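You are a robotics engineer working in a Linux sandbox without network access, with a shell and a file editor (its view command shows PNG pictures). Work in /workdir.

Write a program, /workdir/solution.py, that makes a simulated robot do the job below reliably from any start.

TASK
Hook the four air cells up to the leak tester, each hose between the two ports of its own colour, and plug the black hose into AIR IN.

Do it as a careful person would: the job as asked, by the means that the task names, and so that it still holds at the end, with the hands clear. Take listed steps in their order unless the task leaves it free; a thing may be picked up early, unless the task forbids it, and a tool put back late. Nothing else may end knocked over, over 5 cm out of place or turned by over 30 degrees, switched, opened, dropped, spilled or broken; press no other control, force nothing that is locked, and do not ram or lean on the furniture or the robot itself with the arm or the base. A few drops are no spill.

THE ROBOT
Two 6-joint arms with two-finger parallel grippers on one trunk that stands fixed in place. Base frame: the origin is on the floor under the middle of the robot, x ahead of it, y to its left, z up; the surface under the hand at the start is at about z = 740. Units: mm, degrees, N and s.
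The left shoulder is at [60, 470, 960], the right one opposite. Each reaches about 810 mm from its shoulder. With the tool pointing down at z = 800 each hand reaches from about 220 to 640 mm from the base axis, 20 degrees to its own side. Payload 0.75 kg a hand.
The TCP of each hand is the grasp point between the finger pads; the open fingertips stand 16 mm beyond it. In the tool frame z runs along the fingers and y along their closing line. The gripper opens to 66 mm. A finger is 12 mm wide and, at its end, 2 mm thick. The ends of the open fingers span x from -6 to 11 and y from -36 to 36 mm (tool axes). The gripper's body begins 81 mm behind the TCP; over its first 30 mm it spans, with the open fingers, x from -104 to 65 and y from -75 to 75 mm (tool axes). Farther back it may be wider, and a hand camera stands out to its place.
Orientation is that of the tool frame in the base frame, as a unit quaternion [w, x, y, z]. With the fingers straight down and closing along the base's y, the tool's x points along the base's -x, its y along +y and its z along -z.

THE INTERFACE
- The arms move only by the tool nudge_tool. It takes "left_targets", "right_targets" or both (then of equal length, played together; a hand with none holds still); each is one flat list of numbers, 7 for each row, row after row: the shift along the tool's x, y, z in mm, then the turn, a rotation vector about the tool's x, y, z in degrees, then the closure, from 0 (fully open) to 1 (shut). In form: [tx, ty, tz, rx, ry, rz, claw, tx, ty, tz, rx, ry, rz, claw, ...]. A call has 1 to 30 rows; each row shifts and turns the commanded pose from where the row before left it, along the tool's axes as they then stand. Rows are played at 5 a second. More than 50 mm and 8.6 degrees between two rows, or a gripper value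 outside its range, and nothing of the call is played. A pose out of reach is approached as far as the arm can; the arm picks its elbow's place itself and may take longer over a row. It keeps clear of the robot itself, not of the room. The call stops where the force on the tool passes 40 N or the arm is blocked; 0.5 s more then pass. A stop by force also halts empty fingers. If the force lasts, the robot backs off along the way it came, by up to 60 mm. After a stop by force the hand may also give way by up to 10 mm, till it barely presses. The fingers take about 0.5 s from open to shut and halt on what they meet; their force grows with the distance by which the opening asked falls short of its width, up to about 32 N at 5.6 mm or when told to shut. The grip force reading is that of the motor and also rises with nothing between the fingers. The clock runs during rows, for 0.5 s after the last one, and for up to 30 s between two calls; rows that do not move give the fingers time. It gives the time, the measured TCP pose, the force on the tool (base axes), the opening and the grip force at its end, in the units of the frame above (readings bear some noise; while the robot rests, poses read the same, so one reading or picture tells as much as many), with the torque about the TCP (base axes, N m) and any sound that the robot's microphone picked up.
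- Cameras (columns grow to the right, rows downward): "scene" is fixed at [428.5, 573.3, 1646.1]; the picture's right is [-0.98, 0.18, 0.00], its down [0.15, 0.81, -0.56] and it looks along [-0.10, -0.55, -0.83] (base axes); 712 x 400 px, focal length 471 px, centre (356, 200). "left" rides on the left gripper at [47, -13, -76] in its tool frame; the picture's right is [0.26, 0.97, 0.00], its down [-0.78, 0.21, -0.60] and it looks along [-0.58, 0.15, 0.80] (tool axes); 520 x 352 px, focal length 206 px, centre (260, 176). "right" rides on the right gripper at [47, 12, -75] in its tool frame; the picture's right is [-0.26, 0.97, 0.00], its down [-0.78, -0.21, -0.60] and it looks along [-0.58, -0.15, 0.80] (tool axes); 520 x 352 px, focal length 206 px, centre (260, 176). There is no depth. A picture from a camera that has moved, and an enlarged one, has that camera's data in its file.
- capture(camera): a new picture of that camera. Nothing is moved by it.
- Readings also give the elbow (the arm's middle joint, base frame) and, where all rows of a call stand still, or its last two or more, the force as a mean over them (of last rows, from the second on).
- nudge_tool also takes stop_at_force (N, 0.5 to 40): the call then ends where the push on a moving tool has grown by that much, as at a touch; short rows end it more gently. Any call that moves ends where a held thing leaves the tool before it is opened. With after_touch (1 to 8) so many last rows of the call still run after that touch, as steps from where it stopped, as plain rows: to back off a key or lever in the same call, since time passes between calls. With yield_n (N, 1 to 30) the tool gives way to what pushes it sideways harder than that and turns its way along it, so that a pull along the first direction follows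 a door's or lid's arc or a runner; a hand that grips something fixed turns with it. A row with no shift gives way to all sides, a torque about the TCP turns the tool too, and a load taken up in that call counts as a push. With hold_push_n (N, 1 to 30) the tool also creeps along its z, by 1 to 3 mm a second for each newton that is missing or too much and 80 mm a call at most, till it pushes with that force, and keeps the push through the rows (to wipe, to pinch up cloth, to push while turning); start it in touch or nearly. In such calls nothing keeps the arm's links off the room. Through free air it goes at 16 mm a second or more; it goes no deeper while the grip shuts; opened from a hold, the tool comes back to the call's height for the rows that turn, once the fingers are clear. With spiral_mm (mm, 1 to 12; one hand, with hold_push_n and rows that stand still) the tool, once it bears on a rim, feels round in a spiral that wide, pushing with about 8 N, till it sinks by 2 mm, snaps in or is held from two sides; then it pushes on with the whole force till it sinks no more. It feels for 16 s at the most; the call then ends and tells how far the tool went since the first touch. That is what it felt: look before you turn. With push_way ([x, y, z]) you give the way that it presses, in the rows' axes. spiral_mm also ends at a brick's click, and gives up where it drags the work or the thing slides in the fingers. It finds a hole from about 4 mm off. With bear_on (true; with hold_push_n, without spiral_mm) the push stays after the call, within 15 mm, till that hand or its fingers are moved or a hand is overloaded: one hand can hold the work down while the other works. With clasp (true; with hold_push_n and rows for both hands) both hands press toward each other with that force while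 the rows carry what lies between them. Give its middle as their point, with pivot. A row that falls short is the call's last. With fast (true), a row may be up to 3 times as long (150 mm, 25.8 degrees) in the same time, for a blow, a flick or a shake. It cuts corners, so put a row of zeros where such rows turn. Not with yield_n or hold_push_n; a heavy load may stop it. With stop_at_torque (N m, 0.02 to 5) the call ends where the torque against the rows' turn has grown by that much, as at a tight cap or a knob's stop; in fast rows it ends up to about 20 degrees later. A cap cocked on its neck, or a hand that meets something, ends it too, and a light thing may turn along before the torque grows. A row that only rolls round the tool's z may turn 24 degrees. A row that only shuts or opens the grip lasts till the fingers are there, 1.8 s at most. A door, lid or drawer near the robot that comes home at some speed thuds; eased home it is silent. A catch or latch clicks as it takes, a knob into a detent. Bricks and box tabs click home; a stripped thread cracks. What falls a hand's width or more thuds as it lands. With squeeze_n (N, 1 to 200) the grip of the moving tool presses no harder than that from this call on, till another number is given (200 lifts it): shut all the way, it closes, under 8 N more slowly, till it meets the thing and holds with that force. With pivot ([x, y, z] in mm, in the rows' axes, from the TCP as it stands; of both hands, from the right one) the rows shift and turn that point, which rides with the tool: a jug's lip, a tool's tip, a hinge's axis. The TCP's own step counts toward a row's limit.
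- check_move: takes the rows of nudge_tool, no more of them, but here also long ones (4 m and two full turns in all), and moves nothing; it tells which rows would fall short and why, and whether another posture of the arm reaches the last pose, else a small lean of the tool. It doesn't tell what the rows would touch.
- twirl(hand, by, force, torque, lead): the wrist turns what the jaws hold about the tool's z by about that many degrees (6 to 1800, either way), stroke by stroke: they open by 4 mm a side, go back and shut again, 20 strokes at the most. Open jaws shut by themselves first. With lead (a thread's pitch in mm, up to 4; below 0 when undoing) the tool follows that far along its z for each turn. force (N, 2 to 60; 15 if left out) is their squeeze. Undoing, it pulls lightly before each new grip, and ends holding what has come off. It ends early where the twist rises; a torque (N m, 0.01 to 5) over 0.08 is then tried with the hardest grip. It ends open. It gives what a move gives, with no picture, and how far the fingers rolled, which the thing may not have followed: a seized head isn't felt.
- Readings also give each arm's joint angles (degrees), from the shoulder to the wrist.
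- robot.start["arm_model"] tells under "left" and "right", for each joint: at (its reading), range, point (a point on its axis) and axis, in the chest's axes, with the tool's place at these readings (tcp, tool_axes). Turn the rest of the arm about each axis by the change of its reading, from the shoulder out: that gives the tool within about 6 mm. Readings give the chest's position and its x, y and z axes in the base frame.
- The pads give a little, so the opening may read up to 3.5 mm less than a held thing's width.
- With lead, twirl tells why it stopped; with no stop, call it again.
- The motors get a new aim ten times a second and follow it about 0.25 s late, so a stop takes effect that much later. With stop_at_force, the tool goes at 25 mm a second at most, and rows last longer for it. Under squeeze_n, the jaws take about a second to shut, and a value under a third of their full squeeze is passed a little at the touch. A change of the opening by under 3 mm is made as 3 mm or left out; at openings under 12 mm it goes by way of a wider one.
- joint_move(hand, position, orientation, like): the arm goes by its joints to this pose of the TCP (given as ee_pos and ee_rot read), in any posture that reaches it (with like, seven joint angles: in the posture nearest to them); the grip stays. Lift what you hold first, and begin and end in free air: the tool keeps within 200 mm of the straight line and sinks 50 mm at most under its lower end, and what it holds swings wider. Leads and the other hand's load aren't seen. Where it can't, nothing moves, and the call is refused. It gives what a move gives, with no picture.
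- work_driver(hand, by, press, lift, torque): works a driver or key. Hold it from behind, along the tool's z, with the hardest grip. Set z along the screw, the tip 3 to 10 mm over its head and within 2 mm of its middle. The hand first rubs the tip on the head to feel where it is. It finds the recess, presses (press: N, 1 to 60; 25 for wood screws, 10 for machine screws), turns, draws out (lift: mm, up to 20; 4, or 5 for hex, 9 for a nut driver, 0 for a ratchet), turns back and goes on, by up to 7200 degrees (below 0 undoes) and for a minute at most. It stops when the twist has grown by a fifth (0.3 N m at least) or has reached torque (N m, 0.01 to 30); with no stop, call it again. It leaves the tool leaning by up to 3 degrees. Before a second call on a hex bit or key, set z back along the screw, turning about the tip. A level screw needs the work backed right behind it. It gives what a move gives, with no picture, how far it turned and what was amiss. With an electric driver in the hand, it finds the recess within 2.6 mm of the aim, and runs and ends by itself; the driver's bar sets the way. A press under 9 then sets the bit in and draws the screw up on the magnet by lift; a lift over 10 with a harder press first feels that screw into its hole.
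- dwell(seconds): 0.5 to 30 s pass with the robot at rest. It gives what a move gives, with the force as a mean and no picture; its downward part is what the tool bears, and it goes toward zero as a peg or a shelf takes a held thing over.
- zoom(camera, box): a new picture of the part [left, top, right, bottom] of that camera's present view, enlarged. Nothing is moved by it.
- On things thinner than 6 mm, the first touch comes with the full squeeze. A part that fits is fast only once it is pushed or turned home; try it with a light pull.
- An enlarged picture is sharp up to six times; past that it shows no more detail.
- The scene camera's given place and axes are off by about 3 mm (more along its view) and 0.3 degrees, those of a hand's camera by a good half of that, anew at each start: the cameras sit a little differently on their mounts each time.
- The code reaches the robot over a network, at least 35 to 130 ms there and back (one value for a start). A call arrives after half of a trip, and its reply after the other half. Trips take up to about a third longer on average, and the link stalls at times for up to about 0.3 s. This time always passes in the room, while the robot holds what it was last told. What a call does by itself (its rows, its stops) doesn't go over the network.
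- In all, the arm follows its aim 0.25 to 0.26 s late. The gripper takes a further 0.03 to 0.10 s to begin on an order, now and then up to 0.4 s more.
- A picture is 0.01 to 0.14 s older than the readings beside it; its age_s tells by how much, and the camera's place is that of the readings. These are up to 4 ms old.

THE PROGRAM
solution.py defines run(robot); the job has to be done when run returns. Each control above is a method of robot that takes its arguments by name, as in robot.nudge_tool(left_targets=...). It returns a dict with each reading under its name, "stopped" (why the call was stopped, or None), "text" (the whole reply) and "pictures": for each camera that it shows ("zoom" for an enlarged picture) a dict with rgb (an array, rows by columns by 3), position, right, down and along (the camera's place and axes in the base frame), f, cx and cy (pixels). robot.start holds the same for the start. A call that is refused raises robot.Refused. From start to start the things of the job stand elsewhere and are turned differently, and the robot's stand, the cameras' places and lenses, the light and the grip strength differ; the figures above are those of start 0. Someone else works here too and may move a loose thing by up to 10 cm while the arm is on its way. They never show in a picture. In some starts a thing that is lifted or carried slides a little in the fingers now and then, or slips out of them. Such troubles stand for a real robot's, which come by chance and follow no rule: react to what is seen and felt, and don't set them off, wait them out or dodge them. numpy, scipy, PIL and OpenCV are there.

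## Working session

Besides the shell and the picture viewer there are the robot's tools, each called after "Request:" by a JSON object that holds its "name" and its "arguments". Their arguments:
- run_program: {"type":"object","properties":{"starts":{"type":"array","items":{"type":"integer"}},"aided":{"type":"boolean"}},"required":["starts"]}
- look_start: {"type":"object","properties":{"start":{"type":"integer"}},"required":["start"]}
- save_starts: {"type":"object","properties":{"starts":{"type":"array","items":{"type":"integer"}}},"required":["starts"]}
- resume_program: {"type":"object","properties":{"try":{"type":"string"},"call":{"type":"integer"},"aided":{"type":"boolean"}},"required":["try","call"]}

Start 0 reads:
time: 0.0
left_ee_pos: [284.5, 56.0, 1044.3]
left_ee_rot: [-0.002, 0.001, 1.0, 0.006]
left_force: [0.4, -0.5, 1.2]
left_torque: [-0.03, 0.0, 0.0]
left_finger_gap: 66.0
left_gripper_force: 0.1
left_joint angles: [61.5, 23.8, 0.0, 59.8, -0.1, 97.2, 61.4]
left_elbow: [144.0, 316.0, 1210.2]
right_ee_pos: [365.1, -204.3, 1045.9]
right_ee_rot: [-0.003, -0.002, 1.0, -0.003]
right_force: [0.7, 0.2, -0.5]
right_torque: [-0.01, 0.0, 0.03]
right_finger_gap: 66.0
right_gripper_force: 0.1
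right_joint angles: [41.1, 9.1, 0.0, 81.1, 0.1, 90.3, 40.8]
right_elbow: [140.1, -400.0, 1247.1]
chest position: [0.1, -0.2, 959.8]
chest axes: [[1.0, -0.0004, 0.0], [0.0004, 1.0, 0.0], [0.0, 0.0, 1.0]]
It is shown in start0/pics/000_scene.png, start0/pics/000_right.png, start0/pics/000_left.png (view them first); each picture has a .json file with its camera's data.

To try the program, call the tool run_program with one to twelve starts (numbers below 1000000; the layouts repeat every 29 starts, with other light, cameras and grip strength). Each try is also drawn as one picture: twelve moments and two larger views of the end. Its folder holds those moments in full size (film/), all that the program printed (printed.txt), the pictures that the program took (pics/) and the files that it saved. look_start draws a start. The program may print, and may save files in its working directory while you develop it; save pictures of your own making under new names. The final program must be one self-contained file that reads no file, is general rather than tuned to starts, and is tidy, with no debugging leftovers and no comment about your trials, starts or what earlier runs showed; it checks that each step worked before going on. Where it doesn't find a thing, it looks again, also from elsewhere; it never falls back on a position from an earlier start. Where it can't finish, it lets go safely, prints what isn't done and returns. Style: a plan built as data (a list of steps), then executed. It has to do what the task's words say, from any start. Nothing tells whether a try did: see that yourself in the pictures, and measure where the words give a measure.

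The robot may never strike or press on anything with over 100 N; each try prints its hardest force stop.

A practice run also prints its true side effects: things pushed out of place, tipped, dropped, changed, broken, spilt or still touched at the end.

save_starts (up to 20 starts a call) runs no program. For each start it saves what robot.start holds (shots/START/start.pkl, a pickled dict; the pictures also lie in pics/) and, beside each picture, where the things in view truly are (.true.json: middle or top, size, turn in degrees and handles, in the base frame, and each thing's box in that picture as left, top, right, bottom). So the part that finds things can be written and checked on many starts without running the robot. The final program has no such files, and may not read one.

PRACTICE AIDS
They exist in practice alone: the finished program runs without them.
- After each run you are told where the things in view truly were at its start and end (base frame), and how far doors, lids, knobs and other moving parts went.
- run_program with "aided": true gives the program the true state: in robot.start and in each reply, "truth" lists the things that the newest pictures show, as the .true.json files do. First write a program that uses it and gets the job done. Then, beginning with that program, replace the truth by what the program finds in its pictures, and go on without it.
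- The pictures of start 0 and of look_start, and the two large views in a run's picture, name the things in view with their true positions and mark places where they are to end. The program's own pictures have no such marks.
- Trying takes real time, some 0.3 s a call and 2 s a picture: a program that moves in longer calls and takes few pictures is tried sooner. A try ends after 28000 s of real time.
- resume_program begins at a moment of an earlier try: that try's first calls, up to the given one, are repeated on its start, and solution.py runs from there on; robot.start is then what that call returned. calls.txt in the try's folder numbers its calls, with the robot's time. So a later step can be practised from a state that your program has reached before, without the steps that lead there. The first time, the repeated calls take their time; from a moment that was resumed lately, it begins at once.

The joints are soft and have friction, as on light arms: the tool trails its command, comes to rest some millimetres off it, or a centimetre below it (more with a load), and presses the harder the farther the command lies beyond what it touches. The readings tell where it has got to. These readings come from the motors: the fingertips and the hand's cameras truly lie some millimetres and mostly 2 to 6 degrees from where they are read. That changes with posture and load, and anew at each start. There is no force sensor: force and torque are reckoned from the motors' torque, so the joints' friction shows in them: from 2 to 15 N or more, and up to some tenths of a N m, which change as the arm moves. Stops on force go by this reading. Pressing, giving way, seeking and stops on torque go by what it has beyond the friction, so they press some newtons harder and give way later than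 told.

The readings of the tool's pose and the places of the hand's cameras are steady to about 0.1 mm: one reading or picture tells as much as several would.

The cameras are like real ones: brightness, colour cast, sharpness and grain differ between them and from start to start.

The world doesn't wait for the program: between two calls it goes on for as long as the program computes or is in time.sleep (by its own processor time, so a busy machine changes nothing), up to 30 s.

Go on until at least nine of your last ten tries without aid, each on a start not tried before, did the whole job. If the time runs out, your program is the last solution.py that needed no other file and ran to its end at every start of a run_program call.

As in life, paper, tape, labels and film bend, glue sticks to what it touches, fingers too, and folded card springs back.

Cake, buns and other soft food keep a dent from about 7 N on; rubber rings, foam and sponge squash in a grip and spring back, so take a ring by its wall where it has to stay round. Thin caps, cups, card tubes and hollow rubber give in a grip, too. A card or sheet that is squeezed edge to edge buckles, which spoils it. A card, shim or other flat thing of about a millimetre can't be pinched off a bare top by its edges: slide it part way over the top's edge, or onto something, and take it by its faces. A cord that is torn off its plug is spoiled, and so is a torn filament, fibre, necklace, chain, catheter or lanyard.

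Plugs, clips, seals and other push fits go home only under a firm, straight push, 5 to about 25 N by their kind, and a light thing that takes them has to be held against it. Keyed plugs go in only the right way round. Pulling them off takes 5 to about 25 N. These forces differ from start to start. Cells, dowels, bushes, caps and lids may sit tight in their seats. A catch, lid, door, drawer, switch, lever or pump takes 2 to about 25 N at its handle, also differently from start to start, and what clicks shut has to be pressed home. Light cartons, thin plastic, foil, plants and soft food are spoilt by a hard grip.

```bash
cd /workdir; ls -laR . | head -50; nproc; free -g; python3 -V; python3 -c "import cv2, scipy, numpy; print(cv2.__version__, scipy.__version__, numpy.__version__)"; for f in start0/pics/*.json; do echo $f; cat $f; echo; done
```

```text
.:
total 16
drwxr-xr-x  4 agent agent 4096 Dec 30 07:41 .
drwxr-xr-x 22 root  root  4096 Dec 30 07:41 ..
drwxr-xr-x  2 agent agent 4096 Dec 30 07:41 pics
drwxr-xr-x  3 agent agent 4096 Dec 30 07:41 start0

./pics:
total 8
drwxr-xr-x 2 agent agent 4096 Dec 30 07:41 .
drwxr-xr-x 4 agent agent 4096 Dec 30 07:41 ..

./start0:
total 12
drwxr-xr-x 3 agent agent 4096 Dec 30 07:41 .
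drwxr-xr-x 4 agent agent 4096 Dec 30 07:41 ..
drwxr-xr-x 2 agent agent 4096 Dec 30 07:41 pics

./start0/pics:
total 948
drwxr-xr-x 2 agent agent   4096 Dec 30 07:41 .
drwxr-xr-x 3 agent agent   4096 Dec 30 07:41 ..
-rw-r--r-- 1 agent agent    193 Jan  1  1970 000_left.json
-rw-r--r-- 1 agent agent 238966 Jan  1  1970 000_left.png
-rw-r--r-- 1 agent agent    199 Jan  1  1970 000_right.json
-rw-r--r-- 1 agent agent 277647 Jan  1  1970 000_right.png
-rw-r--r-- 1 agent agent    193 Jan  1  1970 000_scene.json
-rw-r--r-- 1 agent agent 427107 Jan  1  1970 000_scene.png
2
               total        used        free      shared  buff/cache   available
Mem:               3           0           3           0           0           3
Swap:              0           0           0
Python 3.13.15
4.12.0 1.16.1 2.3.5
start0/pics/000_left.json
{"position": [237.8, 41.8, 1121.1], "right": [-0.2543, 0.967, 0.0144], "down": [0.7787, 0.1959, 0.596], "along": [0.5735, 0.1628, -0.8029], "f": 205.7, "cx": 260.0, "cy": 176.0, "age_s": 0.035}
start0/pics/000_right.json
{"position": [318.6, -192.2, 1121.8], "right": [0.2536, 0.9673, -0.0049], "down": [0.7799, -0.2015, 0.5925], "along": [0.5723, -0.1541, -0.8055], "f": 205.7, "cx": 260.0, "cy": 176.0, "age_s": 0.032}
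start0/pics/000_scene.json
{"position": [428.5, 573.3, 1646.1], "right": [-0.9842, 0.1769, 0.0], "down": [0.1464, 0.815, -0.5607], "along": [-0.0992, -0.5518, -0.828], "f": 471.3, "cx": 356.0, "cy": 200.0, "age_s": 0.05}
```

View /workdir/start0/pics/000_scene.png

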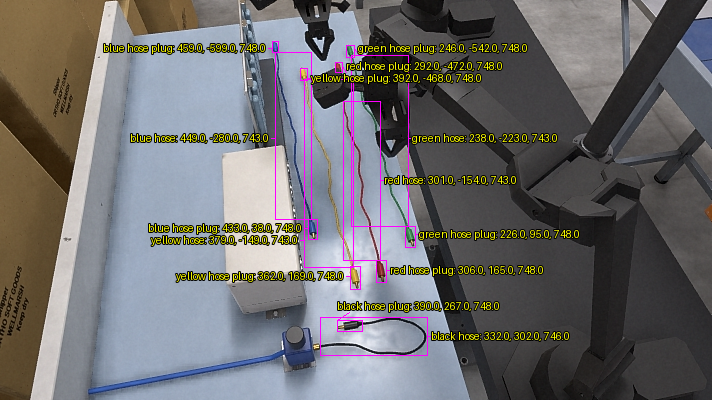

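View /workdir/start0/pics/000_right.png

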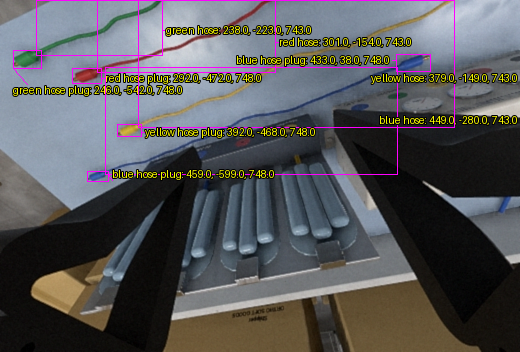

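View /workdir/start0/pics/000_left.png

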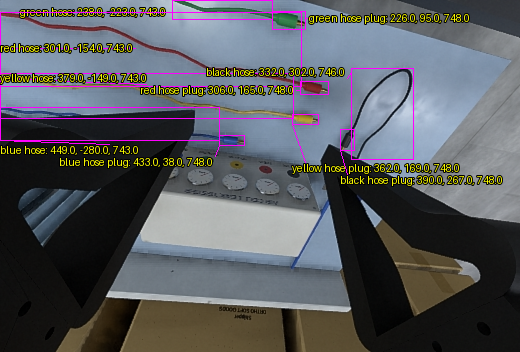

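Request:
{"name": "save_starts", "arguments": {"starts": [0,1,2,3,4,5,6,7,8,9,10,11,12,13,14,15,16,17,18,19]}}

```text
shots/0: start.pkl, pics/000_scene.true.json, pics/000_right.true.json, pics/000_left.true.json
shots/1: start.pkl, pics/000_scene.true.json, pics/000_right.true.json, pics/000_left.true.json
shots/2: start.pkl, pics/000_scene.true.json, pics/000_right.true.json, pics/000_left.true.json
shots/3: start.pkl, pics/000_scene.true.json, pics/000_right.true.json, pics/000_left.true.json
shots/4: start.pkl, pics/000_scene.true.json, pics/000_right.true.json, pics/000_left.true.json
shots/5: start.pkl, pics/000_scene.true.json, pics/000_right.true.json, pics/000_left.true.json
shots/6: start.pkl, pics/000_scene.true.json, pics/000_right.true.json, pics/000_left.true.json
shots/7: start.pkl, pics/000_scene.true.json, pics/000_right.true.json, pics/000_left.true.json
shots/8: start.pkl, pics/000_scene.true.json, pics/000_right.true.json, pics/000_left.true.json
shots/9: start.pkl, pics/000_scene.true.json, pics/000_right.true.json, pics/000_left.true.json
shots/10: start.pkl, pics/000_scene.true.json, pics/000_right.true.json, pics/000_left.true.json
shots/11: start.pkl, pics/000_scene.true.json, pics/000_right.true.json, pics/000_left.true.json
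shots/12: start.pkl, pics/000_scene.true.json, pics/000_right.true.json, pics/000_left.true.json
shots/13: start.pkl, pics/000_scene.true.json, pics/000_right.true.json, pics/000_left.true.json
shots/14: start.pkl, pics/000_scene.true.json, pics/000_right.true.json, pics/000_left.true.json
shots/15: start.pkl, pics/000_scene.true.json, pics/000_right.true.json, pics/000_left.true.json
shots/16: start.pkl, pics/000_scene.true.json, pics/000_right.true.json, pics/000_left.true.json
shots/17: start.pkl, pics/000_scene.true.json, pics/000_right.true.json, pics/000_left.true.json
shots/18: start.pkl, pics/000_scene.true.json, pics/000_right.true.json, pics/000_left.true.json
shots/19: start.pkl, pics/000_scene.true.json, pics/000_right.true.json, pics/000_left.true.json
```

Request:
{"name": "look_start", "arguments": {"start": 1}}

```text
time: 0.0
left_ee_pos: [264.1, 120.0, 1076.2]
left_ee_rot: [-0.002, 0.001, 1.0, 0.004]
left_force: [-0.6, -0.5, 0.9]
left_torque: [0.04, 0.05, -0.01]
left_finger_gap: 66.0
left_gripper_force: 0.1
left_joint angles: [59.7, 9.6, 0.0, 74.7, 0.0, 96.3, 59.6]
left_elbow: [115.1, 375.9, 1246.1]
right_ee_pos: [329.5, -128.9, 1045.3]
right_ee_rot: [-0.003, -0.001, 1.0, -0.004]
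right_force: [-0.4, -0.2, -0.2]
right_torque: [0.02, 0.0, 0.03]
right_finger_gap: 66.0
right_gripper_force: 0.1
right_joint angles: [51.7, 15.4, 0.0, 72.3, 0.1, 92.9, 51.5]
right_elbow: [145.1, -361.9, 1233.0]
chest position: [0.1, 0.0, 960.0]
chest axes: [[1.0, -0.0004, 0.0], [0.0004, 1.0, 0.0], [0.0, 0.0, 1.0]]
pictures: runs/002_start1/pics/000_scene.png, runs/002_start1/pics/000_right.png, runs/002_start1/pics/000_left.png
```

```bash
cd /workdir; ls . shots shots/0 shots/0/pics runs; cat shots/0/pics/000_scene.true.json; echo; python3 -c "
import pickle
s=pickle.load(open('shots/0/start.pkl','rb'))
for k,v in s.items():
    if k=='pictures':
        for c,p in v.items(): print(c,{a:(b.shape if a=='rgb' else b) for a,b in p.items()})
    else: print(k,repr(v))
"
```

```text
.:
pics
runs
shots
start0

runs:
002_start1

shots:
0
1
10
11
12
13
14
15
16
17
18
19
2
3
4
5
6
7
8
9

shots/0:
pics
start.pkl

shots/0/pics:
000_left.json
000_left.png
000_left.true.json
000_right.json
000_right.png
000_right.true.json
000_scene.json
000_scene.png
000_scene.true.json
{"time_s": 0.0, "things": [{"name": "green hose", "centre": [238.0, -223.0, 743.0], "corners": [[245.0, -519.0, 748.0], [245.0, -519.0, 748.0], [227.0, 73.0, 748.0], [227.0, 73.0, 748.0]], "top_z": 748.0, "box": [351, 55, 408, 226]}, {"name": "green hose plug", "centre": [226.0, 95.0, 748.0], "size": [16.0, 16.0, 49.0], "yaw": 5.0, "tilt": 90, "foot_top_z": [740.0, 756.0], "box": [405, 226, 415, 247]}, {"name": "green hose plug", "centre": [246.0, -542.0, 748.0], "size": [16.0, 16.0, 49.0], "yaw": -2.0, "tilt": 90, "foot_top_z": [740.0, 756.0], "box": [346, 45, 354, 57]}, {"name": "red hose", "centre": [301.0, -154.0, 743.0], "corners": [[292.0, -450.0, 748.0], [306.0, 142.0, 748.0], [306.0, 142.0, 748.0], [292.0,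 -450.0, 748.0]], "top_z": 748.0, "box": [343, 101, 380, 260]}, {"name": "red hose plug", "centre": [306.0, 165.0, 748.0], "size": [16.0, 16.0, 49.0], "yaw": 12.0, "tilt": 90, "foot_top_z": [740.0, 756.0], "box": [376, 260, 386, 282]}, {"name": "red hose plug", "centre": [292.0, -472.0, 748.0], "size": [16.0, 16.0, 49.0], "yaw": -10.0, "tilt": 90, "foot_top_z": [740.0, 756.0], "box": [335, 62, 342, 72]}, {"name": "blue hose", "centre": [449.0, -280.0, 743.0], "corners": [[458.0, -576.0, 748.0], [458.0, -576.0, 748.0], [434.0, 15.0, 748.0], [434.0, 15.0, 748.0]], "top_z": 748.0, "box": [275, 52, 311, 219]}, {"name": "blue hose plug", "centre": [433.0, 38.0, 748.0], "size": [16.0, 16.0, 49.0], "yaw": 4.0, "tilt": 90, "foot_top_z": [739.0, 757.0], "box": [308, 219, 317, 239]}, {"name": "blue hose plug", "centre": [459.0, -599.0, 748.0], "size": [16.0, 16.0, 49.0], "yaw": 1.0, "tilt": 90, "foot_top_z": [739.0, 757.0], "box": [272, 41, 278, 52]}, {"name": "yellow hose", "centre": [379.0, -149.0, 743.0], "corners": [[391.0, -445.0, 748.0], [391.0, -445.0, 748.0], [363.0, 146.0, 748.0], [363.0, 146.0, 748.0]], "top_z": 748.0, "box": [304, 79, 353, 267]}, {"name": "yellow hose plug", "centre": [362.0, 169.0, 748.0], "size": [16.0, 16.0, 49.0], "yaw": 6.0, "tilt": 90, "foot_top_z": [740.0, 756.0], "box": [350, 266, 360, 289]}, {"name": "yellow hose plug", "centre": [392.0, -468.0, 748.0], "size": [16.0, 16.0, 49.0], "yaw": -1.0, "tilt": 90, "foot_top_z": [740.0, 756.0], "box": [300, 68, 307, 80]}, {"name": "black hose", "centre": [332.0, 302.0, 746.0], "corners": [[454.0, 300.0, 760.0], [454.0, 300.0, 760.0], [264.0, 329.0, 742.0], [253.0, 298.0, 742.0]], "top_z": 762.0, "box": [320, 317, 427, 355]}, {"name": "black hose plug", "centre": [390.0, 267.0, 748.0], "size": [16.0, 16.0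, 49.0], "yaw": 64.0, "tilt": 90, "foot_top_z": [740.0, 756.0], "box": [337, 320, 362, 331]}]}
stopped None
text 'time: 0.0\nleft_ee_pos: [284.5, 56.0, 1044.3]\nleft_ee_rot: [-0.002, 0.001, 1.0, 0.006]\nleft_force: [0.4, -0.5, 1.2]\nleft_torque: [-0.03, 0.0, 0.0]\nleft_finger_gap: 66.0\nleft_gripper_force: 0.1\nleft_joint angles: [61.5, 23.8, 0.0, 59.8, -0.1, 97.2, 61.4]\nleft_elbow: [144.0, 316.0, 1210.2]\nright_ee_pos: [365.1, -204.3, 1045.9]\nright_ee_rot: [-0.003, -0.002, 1.0, -0.003]\nright_force: [0.7, 0.2, -0.5]\nright_torque: [-0.01, 0.0, 0.03]\nright_finger_gap: 66.0\nright_gripper_force: 0.1\nright_joint angles: [41.1, 9.1, 0.0, 81.1, 0.1, 90.3, 40.8]\nright_elbow: [140.1, -400.0, 1247.1]\nchest position: [0.1, -0.2, 959.8]\nchest axes: [[1.0, -0.0004, 0.0], [0.0004, 1.0, 0.0], [0.0, 0.0, 1.0]]'
time 0.0
left_ee_pos [284.5, 56.0, 1044.3]
left_ee_rot [-0.002, 0.001, 1.0, 0.006]
left_force [0.4, -0.5, 1.2]
left_torque [-0.03, 0.0, 0.0]
left_finger_gap 66.0
left_gripper_force 0.1
left_joint angles [61.5, 23.8, 0.0, 59.8, -0.1, 97.2, 61.4]
left_elbow [144.0, 316.0, 1210.2]
right_ee_pos [365.1, -204.3, 1045.9]
right_ee_rot [-0.003, -0.002, 1.0, -0.003]
right_force [0.7, 0.2, -0.5]
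right_torque [-0.01, 0.0, 0.03]
right_finger_gap 66.0
right_gripper_force 0.1
right_joint angles [41.1, 9.1, 0.0, 81.1, 0.1, 90.3, 40.8]
right_elbow [140.1, -400.0, 1247.1]
chest position [0.1, -0.2, 959.8]
chest axes [[1.0, -0.0004, 0.0], [0.0004, 1.0, 0.0], [0.0, 0.0, 1.0]]
scene {'position': array([ 428.5,  573.3, 1646.1]), 'right': array([-0.9842,  0.1769,  0.    ]), 'down': array([ 0.1464,  0.815 , -0.5607]), 'along': array([-0.0992, -0.5518, -0.828 ]), 'f': 471.3, 'cx': 356.0, 'cy': 200.0, 'age_s': 0.05, 'rgb': (400, 712, 3)}
right {'position': array([ 318.6, -192.2, 1121.8]), 'right': array([ 0.2536,  0.9673, -0.0049]), 'down': array([ 0.7799, -0.2015,  0.5925]), 'along': array([ 0.5723, -0.1541, -0.8055]), 'f': 205.7, 'cx': 260.0, 'cy': 176.0, 'age_s': 0.032, 'rgb': (352, 520, 3)}
left {'position': array([ 237.8,   41.8, 1121.1]), 'right': array([-0.2543,  0.967 ,  0.0144]), 'down': array([0.7787, 0.1959, 0.596 ]), 'along': array([ 0.5735,  0.1628, -0.8029]), 'f': 205.7, 'cx': 260.0, 'cy': 176.0, 'age_s': 0.035, 'rgb': (352, 520, 3)}
arm_model {'left': {'at': [61.54, 23.8, 0.0, 59.78, -0.09, 97.19, 61.42], 'range': [[-175.0, 175.0], [-104.0, 70.0], [0.0, 0.0], [2.0, 178.0], [-175.0, 175.0], [-105.0, 126.0], [-175.0, 175.0]], 'point': [[60.0, 470.0, -48.0], [60.0, 470.0, 0.0], [60.0, 470.0, 0.0], [143.7, 315.6, 250.4], [238.4, 140.9, 272.8], [285.7, 53.6, 283.9], [285.2, 54.9, 179.2]], 'axis': [[0.0, 0.0, -1.0], [0.8791, 0.4765, 0.0], [0.0, 0.0, 0.0], [0.8791, 0.4765, 0.0], [-0.4736, 0.8737, -0.1117], [0.8791, 0.4767, 0.0015], [0.0051, -0.0126, 0.9999]], 'slides': [False, False, False, False, False, False, False], 'tcp': [284.8, 56.1, 84.2], 'tool_axes': [[-1.0, 0.0011, 0.0044], [0.0012, 0.9999, 0.0126], [-0.0043, 0.0126, -0.9999]]}, 'right': {'at': [41.05, 9.12,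 0.0, 81.09, 0.06, 90.26, 40.83], 'range': [[-175.0, 175.0], [-104.0, 70.0], [0.0, 0.0], [2.0, 178.0], [-175.0, 175.0], [-105.0, 126.0], [-175.0, 175.0]], 'point': [[60.0, -470.0, -48.1], [60.0, -470.0, 0.0], [60.0, -470.0, 0.0], [140.2, -400.2, 286.8], [291.0, -268.8, 286.0], [366.4, -203.1, 285.7], [365.7, -203.6, 180.9]], 'axis': [[0.0, 0.0, 1.0], [-0.6568, 0.7541, 0.0], [0.0, 0.0, 0.0], [-0.6568, 0.7541, 0.0], [0.7541, 0.6568, -0.0037], [-0.6568, 0.7541, 0.0011], [-0.0069, -0.0046, -1.0]], 'slides': [False, False, False, False, False, False, False], 'tcp': [365.1, -204.1, 85.9], 'tool_axes': [[-1.0, -0.003, 0.0062], [-0.0031, 1.0, -0.0045], [-0.0061, -0.0046, -1.0]]}}
```

View /workdir/runs/002_start1/pics/000_scene.png

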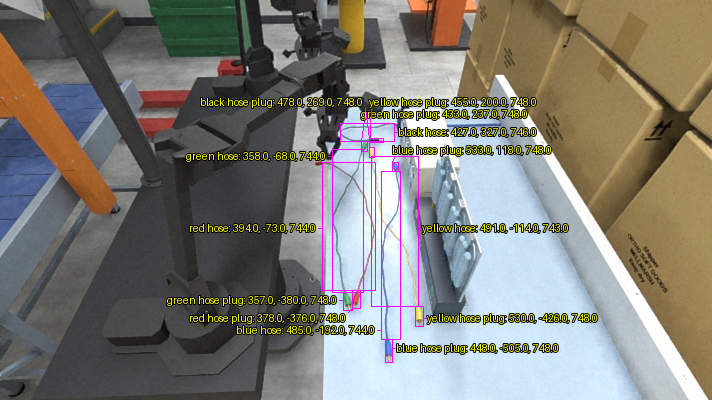

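```bash
cd /workdir; mkdir -p tmp; cat > tmp/mont.py <<'E'
import pickle, numpy as np, cv2, json
from PIL import Image
S=[pickle.load(open(f'shots/{i}/start.pkl','rb')) for i in range(20)]
for k in range(4):
    ims=[S[i]['pictures']['scene']['rgb'] for i in range(k*6,min(20,k*6+6))]
    while len(ims)<6: ims.append(ims[0]*0)
    print([i.shape for i in ims])
    ims=[cv2.resize(i,(712,400)) for i in ims]
    m=np.vstack([np.hstack(ims[j:j+2]) for j in (0,2,4)])
    Image.fromarray(m).save(f'tmp/scenes{k}.png')
for i,s in enumerate(S):
    p=s['pictures']['scene']
    print(i,p['position'],p['along'],p['f'],s['pictures']['left']['f'],s['pictures']['right']['f'],s['left_ee_pos'],s['right_ee_pos'],s['chest position'])
    T=json.load(open(f'shots/{i}/pics/000_scene.true.json'))['things']
    print('    ',[(t['name'][:3],t['centre'],t['yaw']) for t in T if 'plug' in t['name']])
E
python3 tmp/mont.py
```

```text
[(400, 712, 3), (400, 712, 3), (400, 712, 3), (400, 712, 3), (400, 712, 3), (400, 712, 3)]
[(400, 712, 3), (400, 712, 3), (400, 712, 3), (400, 712, 3), (400, 712, 3), (400, 712, 3)]
[(400, 712, 3), (400, 712, 3), (400, 712, 3), (400, 712, 3), (400, 712, 3), (400, 712, 3)]
[(400, 712, 3), (400, 712, 3), (400, 712, 3), (400, 712, 3), (400, 712, 3), (400, 712, 3)]
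0 [ 428.5  573.3 1646.1] [-0.0992 -0.5518 -0.828 ] 471.3 205.7 205.7 [284.5, 56.0, 1044.3] [365.1, -204.3, 1045.9] [0.1, -0.2, 959.8]
     [('gre', [226.0, 95.0, 748.0], 5.0), ('gre', [246.0, -542.0, 748.0], -2.0), ('red', [306.0, 165.0, 748.0], 12.0), ('red', [292.0, -472.0, 748.0], -10.0), ('blu', [433.0, 38.0, 748.0], 4.0), ('blu', [459.0, -599.0, 748.0], 1.0), ('yel', [362.0, 169.0, 748.0], 6.0), ('yel', [392.0, -468.0, 748.0], -1.0), ('bla', [390.0, 267.0, 748.0], 64.0)]
1 [ 359.  -818.2 1594.1] [ 0.0246  0.6791 -0.7336] 363.6 205.7 205.7 [264.1, 120.0, 1076.2] [329.5, -128.9, 1045.3] [0.1, 0.0, 960.0]
     [('gre', [433.0, 237.0, 748.0], 159.0), ('gre', [357.0, -380.0, 748.0], 7.0), ('red', [264.0, 186.0, 712.0], -91.0), ('red', [378.0, -376.0, 748.0], 162.0), ('blu', [533.0, 118.0, 748.0], -179.0), ('blu', [448.0, -505.0, 748.0], 179.0), ('yel', [455.0, 200.0, 748.0], 5.0), ('yel', [530.0, -426.0, 748.0], -11.0), ('bla', [478.0, 269.0, 748.0], 56.0)]
2 [ 461.9  526.6 1685.6] [-0.1283 -0.5063 -0.8528] 442.8 205.7 205.7 [284.8, 57.0, 1044.1] [395.6, -240.3, 1044.9] [-0.0, -0.0, 960.1]
     [('gre', [425.0, 15.0, 748.0], 16.0), ('gre', [309.0, -604.0, 748.0], -24.0), ('red', [277.0, 209.0, 748.0], 11.0), ('red', [286.0, -427.0, 748.0], -7.0), ('blu', [311.0, 168.0, 748.0], 3.0), ('blu', [212.0, -433.0, 748.0], -38.0), ('yel', [357.0, 143.0, 748.0], -179.0), ('yel', [423.0, -489.0, 748.0], 179.0), ('bla', [415.0, 264.0, 748.0], 67.0)]
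3 [ 497.7 -828.7 1621.9] [-0.0963  0.6505 -0.7534] 370.4 205.7 205.7 [316.3, 160.3, 1046.0] [263.4, -121.0, 1099.4] [0.0, -0.1, 959.9]
     [('gre', [531.0, 95.0, 748.0], -13.0), ('gre', [441.0, -531.0, 748.0], -13.0), ('red', [333.0, 231.0, 748.0], 22.0), ('red', [403.0, -401.0, 748.0], 118.0), ('blu', [432.0, 158.0, 748.0], -3.0), ('blu', [371.0, -476.0, 748.0], -9.0), ('yel', [505.0, 204.0, 748.0], -14.0), ('yel', [521.0, -427.0, 748.0], -2.0), ('bla', [483.0, 298.0, 748.0], 69.0)]
4 [ 414.3 -846.3 1641.3] [-0.0995  0.6302 -0.77  ] 377.2 205.7 205.7 [288.1, 38.4, 1043.5] [289.2, -204.9, 1116.1] [0.0, 0.0, 960.0]
     [('gre', [319.0, 63.0, 748.0], 1.0), ('gre', [288.0, -573.0, 748.0], -7.0), ('red', [256.0, 143.0, 748.0], 15.0), ('red', [276.0, -494.0, 748.0], -7.0), ('blu', [343.0, 137.0, 748.0], 0.0), ('blu', [335.0, -500.0, 748.0], -2.0), ('yel', [449.0, 106.0, 748.0], 3.0), ('yel', [450.0, -531.0, 748.0], -4.0), ('bla', [370.0, 237.0, 748.0], 55.0)]
5 [ 401.9 -813.8 1650.1] [-0.0749  0.6283 -0.7744] 366.4 205.7 205.7 [277.5, 84.3, 1090.5] [304.3, -181.2, 1077.6] [-0.0, -0.2, 960.0]
     [('gre', [367.0, 93.0, 748.0], 0.0), ('gre', [332.0, -543.0, 748.0], -7.0), ('red', [265.0, 168.0, 748.0], 15.0), ('red', [289.0, -469.0, 748.0], -6.0), ('blu', [315.0, 191.0, 748.0], 3.0), ('blu', [328.0, -446.0, 748.0], 0.0), ('yel', [419.0, 184.0, 748.0], 4.0), ('yel', [427.0, -453.0, 748.0], -3.0), ('bla', [399.0, 306.0, 748.0], 54.0)]
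6 [  66.6 -980.4 1544.2] [ 0.3341  0.6915 -0.6405] 393.2 205.7 205.7 [287.9, 32.6, 1043.8] [352.4, -293.2, 1094.1] [0.0, 0.0, 960.0]
     [('gre', [311.0, -29.0, 748.0], 7.0), ('gre', [426.0, -655.0, 748.0], 9.0), ('red', [342.0, 140.0, 748.0], 155.0), ('red', [345.0, -491.0, 748.0], -7.0), ('blu', [342.0, -2.0, 748.0], -130.0), ('blu', [487.0, -612.0, 748.0], -168.0), ('yel', [397.0, 124.0, 748.0], -1.0), ('yel', [449.0, -498.0, 748.0], 8.0), ('bla', [447.0, 207.0, 748.0], 57.0)]
7 [ 519.5 -854.9 1626.9] [-0.1387  0.6284 -0.7655] 363.6 205.7 205.7 [279.2, 79.4, 1103.0] [302.1, -183.8, 1074.9] [0.0, -0.0, 959.9]
     [('gre', [290.0, 61.0, 748.0], 5.0), ('gre', [310.0, -576.0, 748.0], -2.0), ('red', [307.0, 193.0, 748.0], 15.0), ('red', [327.0, -444.0, 748.0], -7.0), ('blu', [478.0, 56.0, 748.0], -5.0), ('blu', [469.0, -581.0, 748.0], -1.0), ('yel', [457.0, 140.0, 748.0], -6.0), ('yel', [417.0, -496.0, 748.0], -7.0), ('bla', [439.0, 211.0, 748.0], 41.0)]
8 [ 457.4  865.  1955.4] [-0.0718 -0.5623 -0.8238] 549.5 205.7 205.7 [319.9, 152.6, 1045.7] [326.5, -137.9, 1044.8] [-0.1, 0.1, 960.0]
     [('gre', [280.0, 220.0, 748.0], 4.0), ('gre', [296.0, -417.0, 748.0], -2.0), ('red', [302.0, 299.0, 748.0], 18.0), ('red', [352.0, -336.0, 748.0], -4.0), ('blu', [392.0, 156.0, 748.0], -1.0), ('blu', [458.0, -472.0, 748.0], 2.0), ('yel', [461.0, 248.0, 748.0], -3.0), ('yel', [406.0, -387.0, 748.0], -1.0), ('bla', [476.0, 307.0, 748.0], 48.0)]
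9 [  442.5 -1159.7  1750.9] [-0.0793  0.7486 -0.6583] 527.3 205.7 205.7 [274.9, 94.4, 1101.6] [319.1, -154.3, 1045.2] [-0.1, 0.2, 960.0]
     [('gre', [313.0, 107.0, 748.0], -18.0), ('gre', [357.0, -513.0, 748.0], -1.0), ('red', [342.0, 207.0, 748.0], 7.0), ('red', [336.0, -427.0, 748.0], 37.0), ('blu', [406.0, 121.0, 748.0], 2.0), ('blu', [406.0, -516.0, 748.0], -1.0), ('yel', [480.0, 153.0, 748.0], 5.0), ('yel', [500.0, -484.0, 748.0], -2.0), ('bla', [431.0, 271.0, 748.0], 57.0)]
10 [ 494.2 -730.  1684.4] [-0.1536  0.5593 -0.8146] 369.8 205.7 205.7 [339.5, 100.9, 1044.4] [261.0, -126.8, 1076.6] [-0.1, -0.0, 960.1]
     [('gre', [253.0, 205.0, 748.0], 1.0), ('gre', [234.0, -431.0, 748.0], -5.0), ('red', [418.0, 112.0, 748.0], -180.0), ('red', [387.0, -521.0, 748.0], 177.0), ('blu', [323.0, 109.0, 748.0], 10.0), ('blu', [427.0, -520.0, 748.0], 8.0), ('yel', [401.0, 195.0, 748.0], -5.0), ('yel', [371.0, -438.0, 748.0], 9.0), ('bla', [383.0, 287.0, 748.0], 66.0)]
11 [ 540.4 -911.5 2013.7] [-0.1238  0.5396 -0.8328] 519.1 205.7 205.7 [266.3, 114.6, 1068.7] [363.0, -208.3, 1045.7] [-0.2, 0.0, 959.9]
     [('gre', [415.0, 90.0, 748.0], 175.0), ('gre', [322.0, -536.0, 748.0], -116.0), ('red', [287.0, 258.0, 748.0], 20.0), ('red', [312.0, -376.0, 748.0], -43.0), ('blu', [501.0, 114.0, 748.0], -1.0), ('blu', [471.0, -523.0, 748.0], -4.0), ('yel', [350.0, 226.0, 748.0], 6.0), ('yel', [425.0, -400.0, 748.0], -6.0), ('bla', [431.0, 265.0, 748.0], 53.0)]
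12 [ 313.3 -633.5 1738. ] [ 0.0831  0.539  -0.8382] 369.3 205.7 205.7 [297.6, 193.1, 1137.5] [282.5, -66.8, 1088.5] [-0.0, 0.2, 960.1]
     [('gre', [360.0, 259.0, 748.0], 3.0), ('gre', [360.0, -378.0, 748.0], -4.0), ('red', [403.0, 282.0, 748.0], 12.0), ('red', [395.0, -355.0, 748.0], -10.0), ('blu', [463.0, 183.0, 748.0], -3.0), ('blu', [415.0, -452.0, 748.0], -6.0), ('yel', [525.0, 218.0, 748.0], 1.0), ('yel', [504.0, -419.0, 748.0], -6.0), ('bla', [528.0, 304.0, 748.0], 32.0)]
13 [ 307.  -825.3 1581. ] [ 0.0053  0.6942 -0.7197] 372.1 205.7 205.7 [329.5, 130.2, 1044.7] [314.0, -165.6, 1091.3] [-0.1, -0.1, 960.0]
     [('gre', [263.0, 174.0, 748.0], 2.0), ('gre', [237.0, -463.0, 748.0], -8.0), ('red', [251.0, 261.0, 748.0], 14.0), ('red', [230.0, -375.0, 748.0], -14.0), ('blu', [319.0, 150.0, 748.0], 4.0), ('blu', [349.0, -487.0, 748.0], 1.0), ('yel', [380.0, 158.0, 748.0], 4.0), ('yel', [392.0, -479.0, 748.0], -3.0), ('bla', [385.0, 243.0, 748.0], 59.0)]
14 [ 496.8 -856.  1523. ] [-0.1075  0.7369 -0.6674] 374.8 205.7 205.7 [367.6, 200.5, 1045.5] [275.4, -90.9, 1097.1] [0.2, 0.2, 960.0]
     [('gre', [466.0, 153.0, 748.0], -1.0), ('gre', [413.0, -482.0, 748.0], -9.0), ('red', [339.0, 284.0, 748.0], 18.0), ('red', [390.0, -351.0, 748.0], -4.0), ('blu', [529.0, 234.0, 748.0], -177.0), ('blu', [450.0, -378.0, 748.0], 178.0), ('yel', [493.0, 219.0, 748.0], -13.0), ('yel', [478.0, -415.0, 748.0], -6.0), ('bla', [522.0, 305.0, 748.0], 43.0)]
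15 [ 547.1  839.8 1927.7] [-0.1003 -0.5811 -0.8076] 549.5 205.7 205.7 [326.1, 138.4, 1044.5] [332.8, -121.6, 1044.4] [-0.1, -0.2, 960.1]
     [('gre', [545.0, 105.0, 753.0], 164.0), ('gre', [371.0, -481.0, 748.0], -173.0), ('red', [334.0, 290.0, 748.0], 48.0), ('red', [392.0, -340.0, 748.0], -71.0), ('blu', [527.0, 73.0, 748.0], 14.0), ('blu', [501.0, -544.0, 748.0], 16.0), ('yel', [468.0, 171.0, 748.0], 6.0), ('yel', [545.0, -457.0, 748.0], 0.0), ('bla', [498.0, 299.0, 748.0], 63.0)]
16 [ 106.2 -913.1 1467. ] [ 0.2136  0.7768 -0.5924] 390.5 205.7 205.7 [316.2, 159.9, 1045.7] [329.4, -129.2, 1044.4] [-0.2, 0.0, 959.9]
     [('gre', [306.0, 140.0, 748.0], 6.0), ('gre', [331.0, -496.0, 748.0], -2.0), ('red', [326.0, 103.0, 748.0], 31.0), ('red', [457.0, -520.0, 748.0], 2.0), ('blu', [387.0, 203.0, 748.0], -170.0), ('blu', [397.0, -426.0, 748.0], -163.0), ('yel', [484.0, 212.0, 748.0], 1.0), ('yel', [406.0, -415.0, 761.0], -142.0), ('bla', [479.0, 288.0, 748.0], 57.0)]
17 [ 511.3 -786.7 1613.9] [-0.1112  0.6345 -0.7649] 391.4 205.7 205.7 [332.6, 122.7, 1044.5] [298.2, -190.8, 1118.7] [0.1, -0.1, 959.9]
     [('gre', [335.0, 216.0, 748.0], 5.0), ('gre', [358.0, -421.0, 748.0], -2.0), ('red', [394.0, 144.0, 748.0], 11.0), ('red', [367.0, -493.0, 748.0], -11.0), ('blu', [541.0, 139.0, 748.0], 1.0), ('blu', [443.0, -475.0, 748.0], 8.0), ('yel', [501.0, 155.0, 748.0], -5.0), ('yel', [503.0, -483.0, 748.0], -4.0), ('bla', [459.0, 240.0, 748.0], 53.0)]
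18 [ 535.3 -756.5 1674.7] [-0.1503  0.582  -0.7992] 385.3 205.7 205.7 [331.6, 124.7, 1045.3] [326.8, -136.9, 1045.1] [-0.0, 0.1, 960.0]
     [('gre', [290.0, 95.0, 748.0], 3.0), ('gre', [365.0, -533.0, 748.0], -3.0), ('red', [352.0, 145.0, 748.0], 83.0), ('red', [316.0, -484.0, 748.0], -180.0), ('blu', [309.0, 192.0, 748.0], -175.0), ('blu', [379.0, -441.0, 748.0], -177.0), ('yel', [454.0, 174.0, 748.0], 3.0), ('yel', [453.0, -463.0, 748.0], -4.0), ('bla', [424.0, 271.0, 748.0], 53.0)]
19 [  75.8 -923.1 1558.6] [ 0.2187  0.7119 -0.6673] 380.2 205.7 205.7 [275.1, 92.7, 1080.5] [336.8, -246.9, 1046.0] [0.0, 0.2, 959.9]
     [('gre', [314.0, 66.0, 748.0], 3.0), ('gre', [317.0, -571.0, 748.0], -3.0), ('red', [283.0, 157.0, 748.0], 14.0), ('red', [290.0, -480.0, 748.0], -8.0), ('blu', [439.0, 45.0, 748.0], 3.0), ('blu', [462.0, -589.0, 748.0], 14.0), ('yel', [434.0, 120.0, 748.0], -1.0), ('yel', [391.0, -516.0, 748.0], -8.0), ('bla', [398.0, 241.0, 748.0], 67.0)]
```

View /workdir/tmp/scenes0.png

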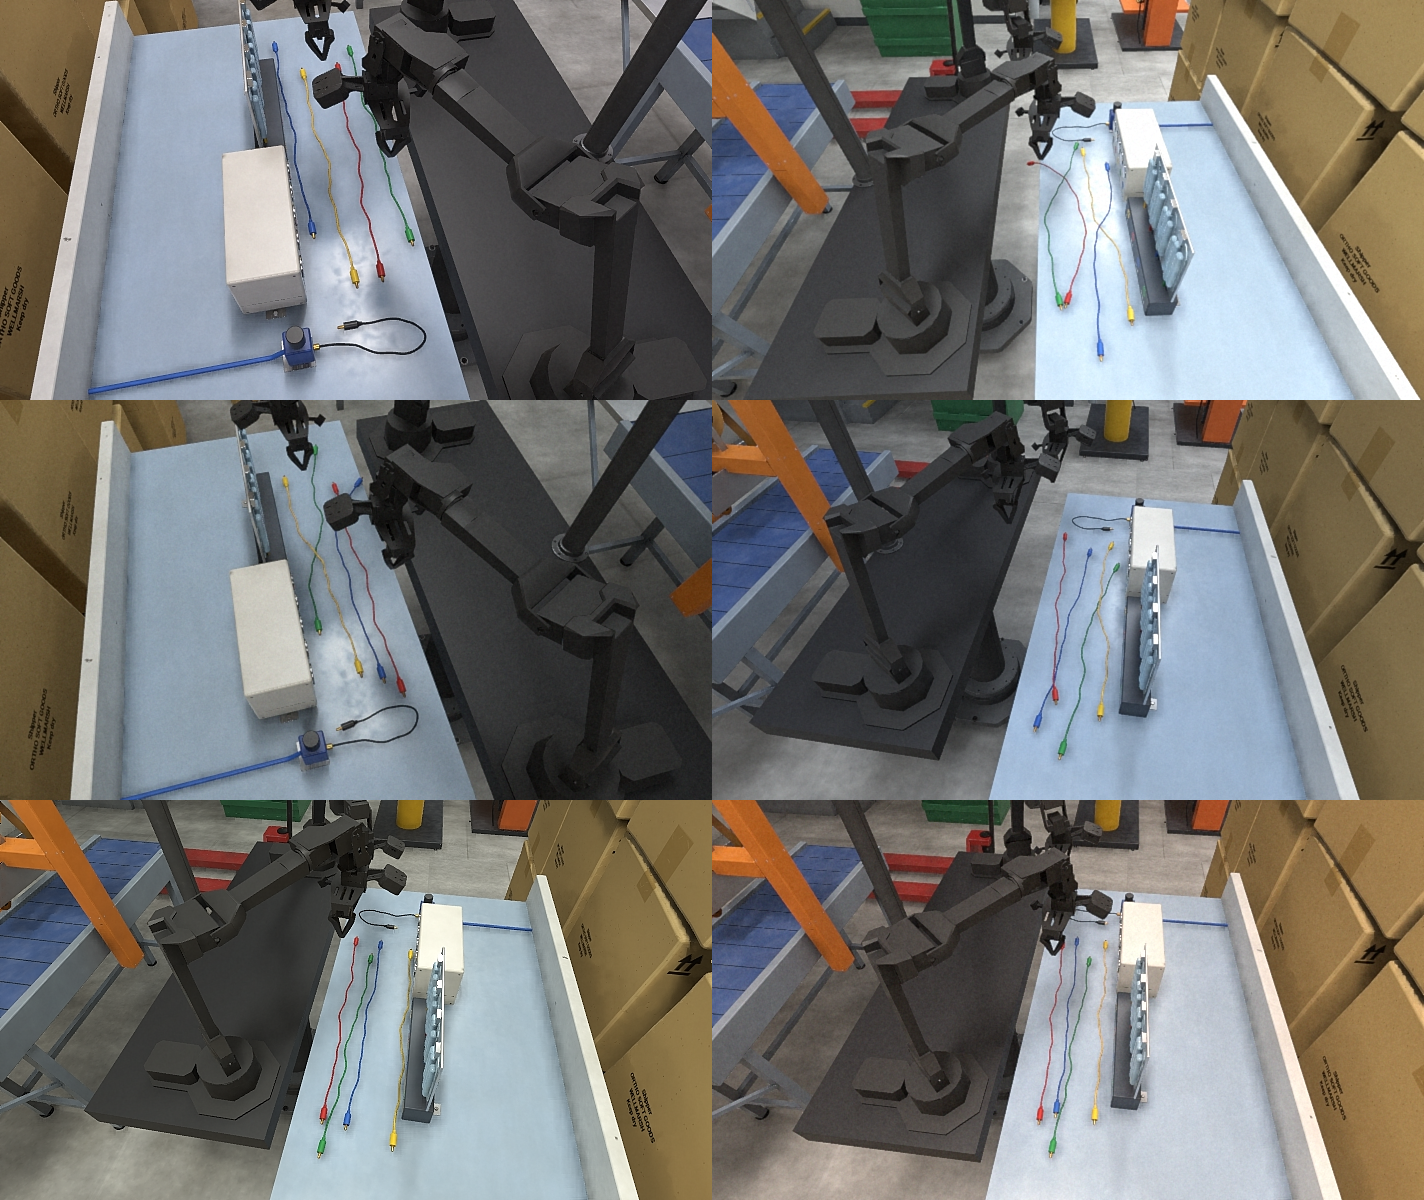

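View /workdir/tmp/scenes1.png

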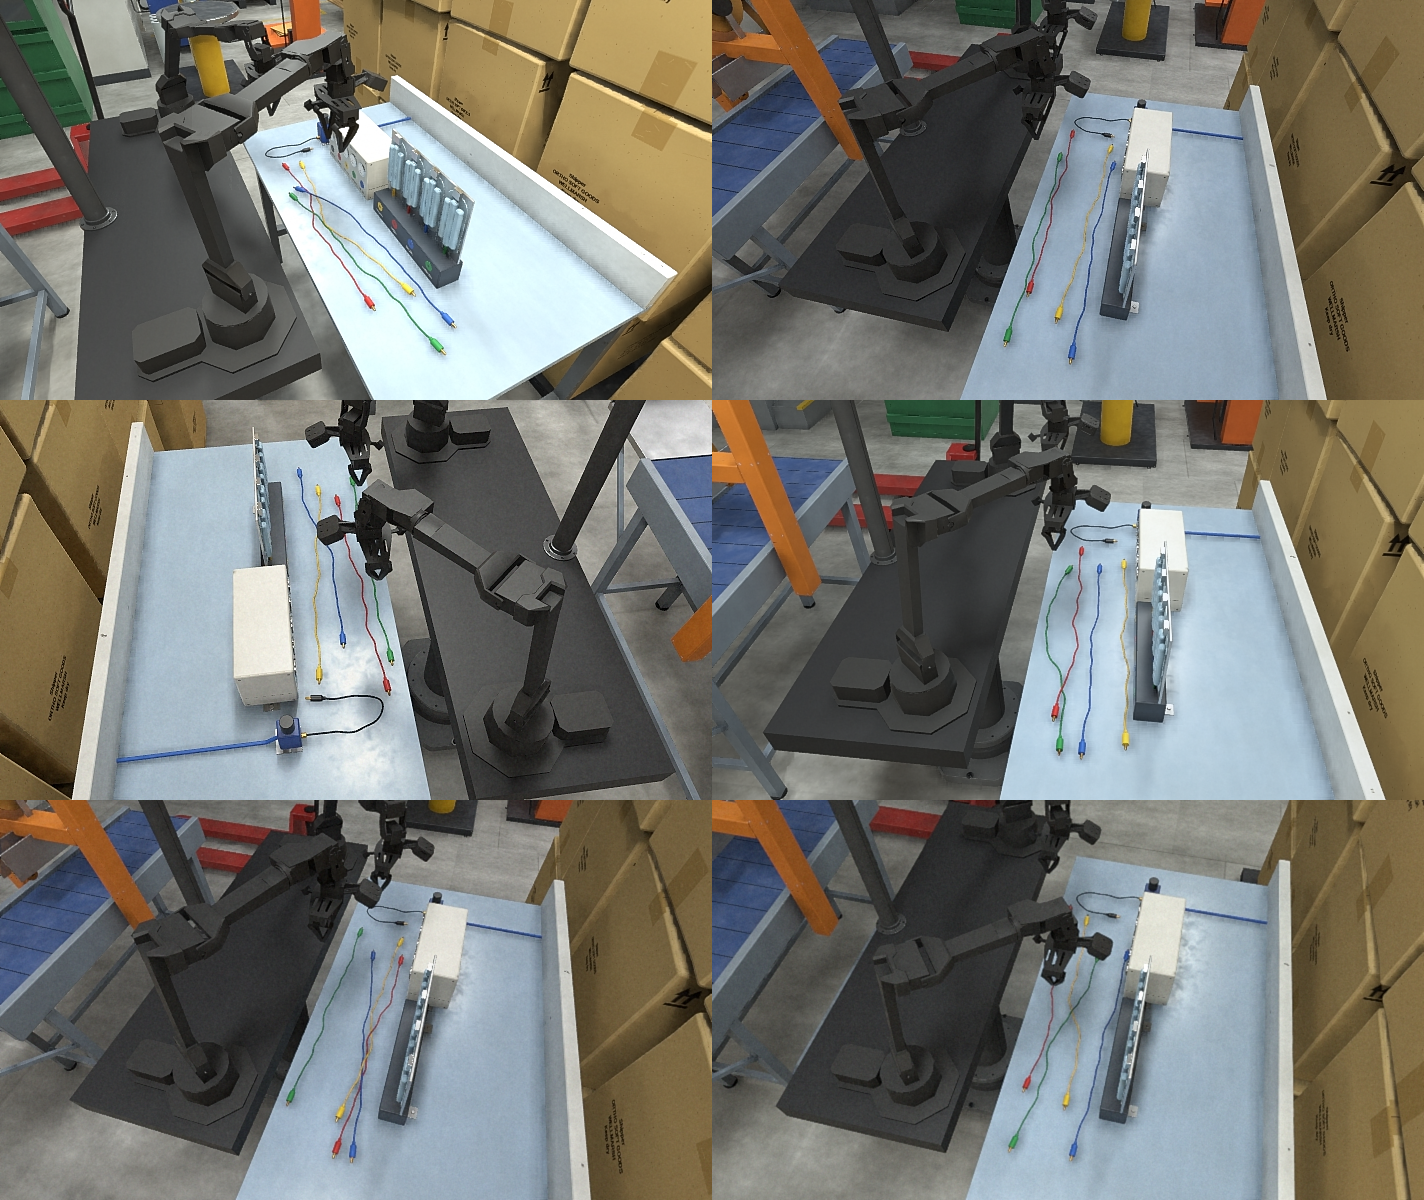

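View /workdir/tmp/scenes2.png

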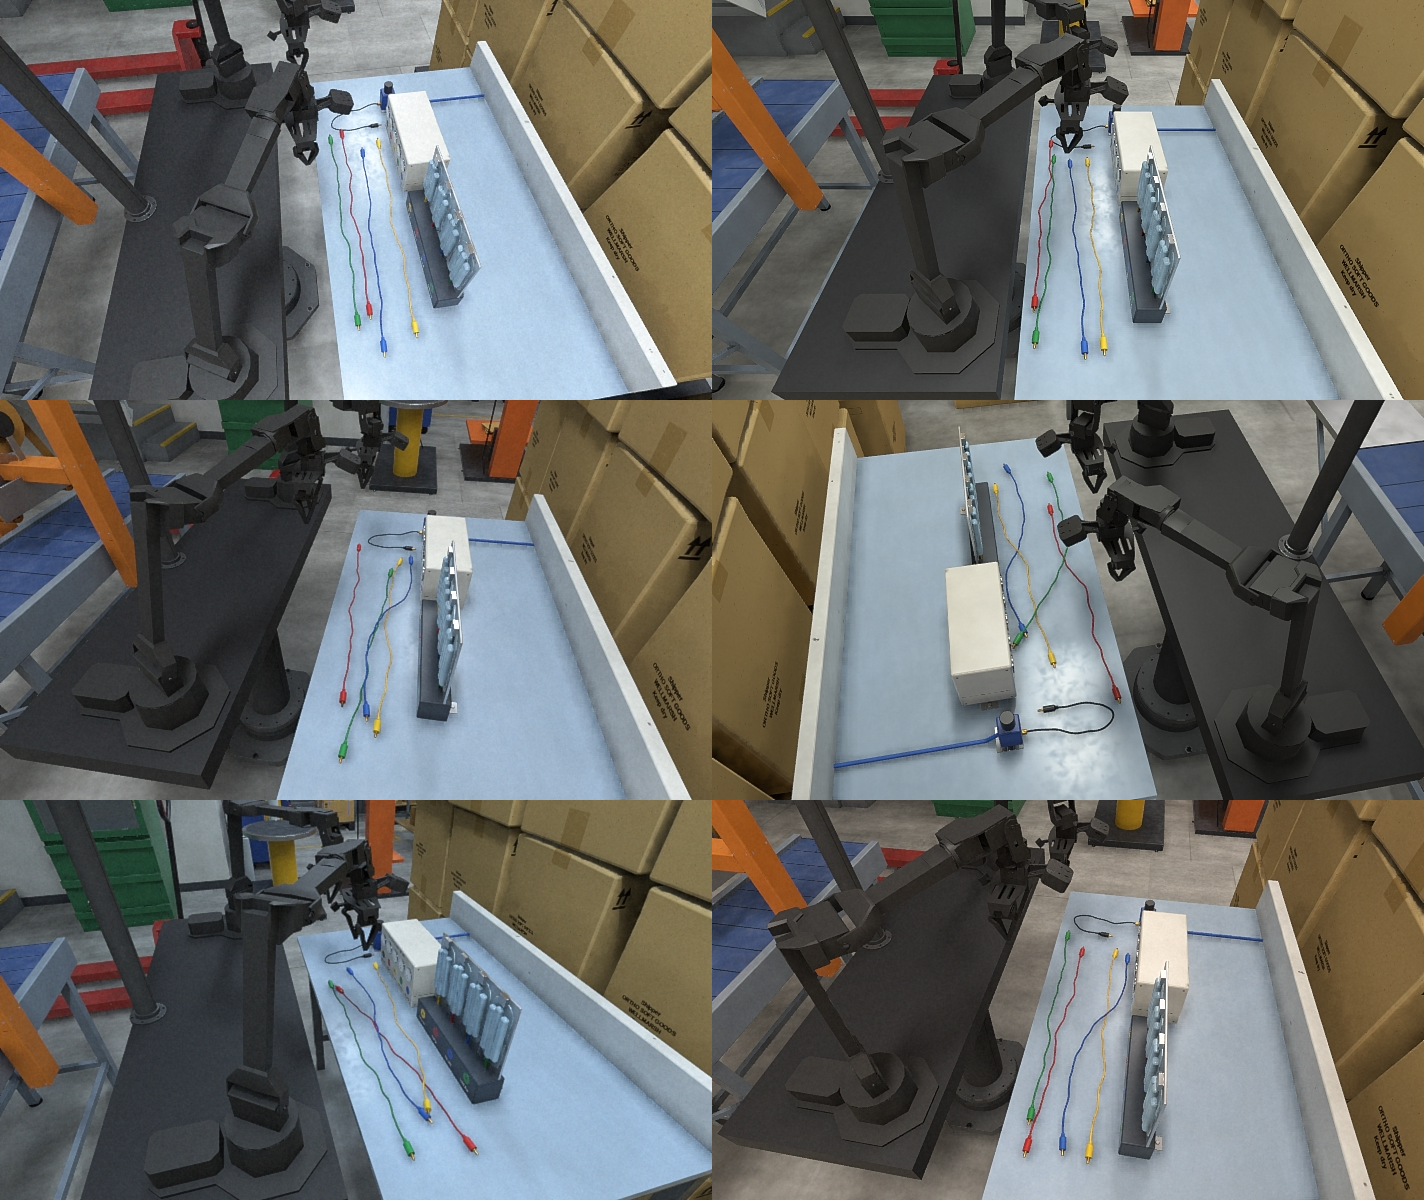

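Request:
{"name": "save_starts", "arguments": {"starts": [20,21,22,23,24,25,26,27,28,29,30,44,45]}}

```text
shots/20: start.pkl, pics/000_scene.true.json, pics/000_right.true.json, pics/000_left.true.json
shots/21: start.pkl, pics/000_scene.true.json, pics/000_right.true.json, pics/000_left.true.json
shots/22: start.pkl, pics/000_scene.true.json, pics/000_right.true.json, pics/000_left.true.json
shots/23: start.pkl, pics/000_scene.true.json, pics/000_right.true.json, pics/000_left.true.json
shots/24: start.pkl, pics/000_scene.true.json, pics/000_right.true.json, pics/000_left.true.json
shots/25: start.pkl, pics/000_scene.true.json, pics/000_right.true.json, pics/000_left.true.json
shots/26: start.pkl, pics/000_scene.true.json, pics/000_right.true.json, pics/000_left.true.json
shots/27: start.pkl, pics/000_scene.true.json, pics/000_right.true.json, pics/000_left.true.json
shots/28: start.pkl, pics/000_scene.true.json, pics/000_right.true.json, pics/000_left.true.json
shots/29: start.pkl, pics/000_scene.true.json, pics/000_right.true.json, pics/000_left.true.json
shots/30: start.pkl, pics/000_scene.true.json, pics/000_right.true.json, pics/000_left.true.json
shots/44: start.pkl, pics/000_scene.true.json, pics/000_right.true.json, pics/000_left.true.json
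shots/45: start.pkl, pics/000_scene.true.json, pics/000_right.true.json, pics/000_left.true.json
```

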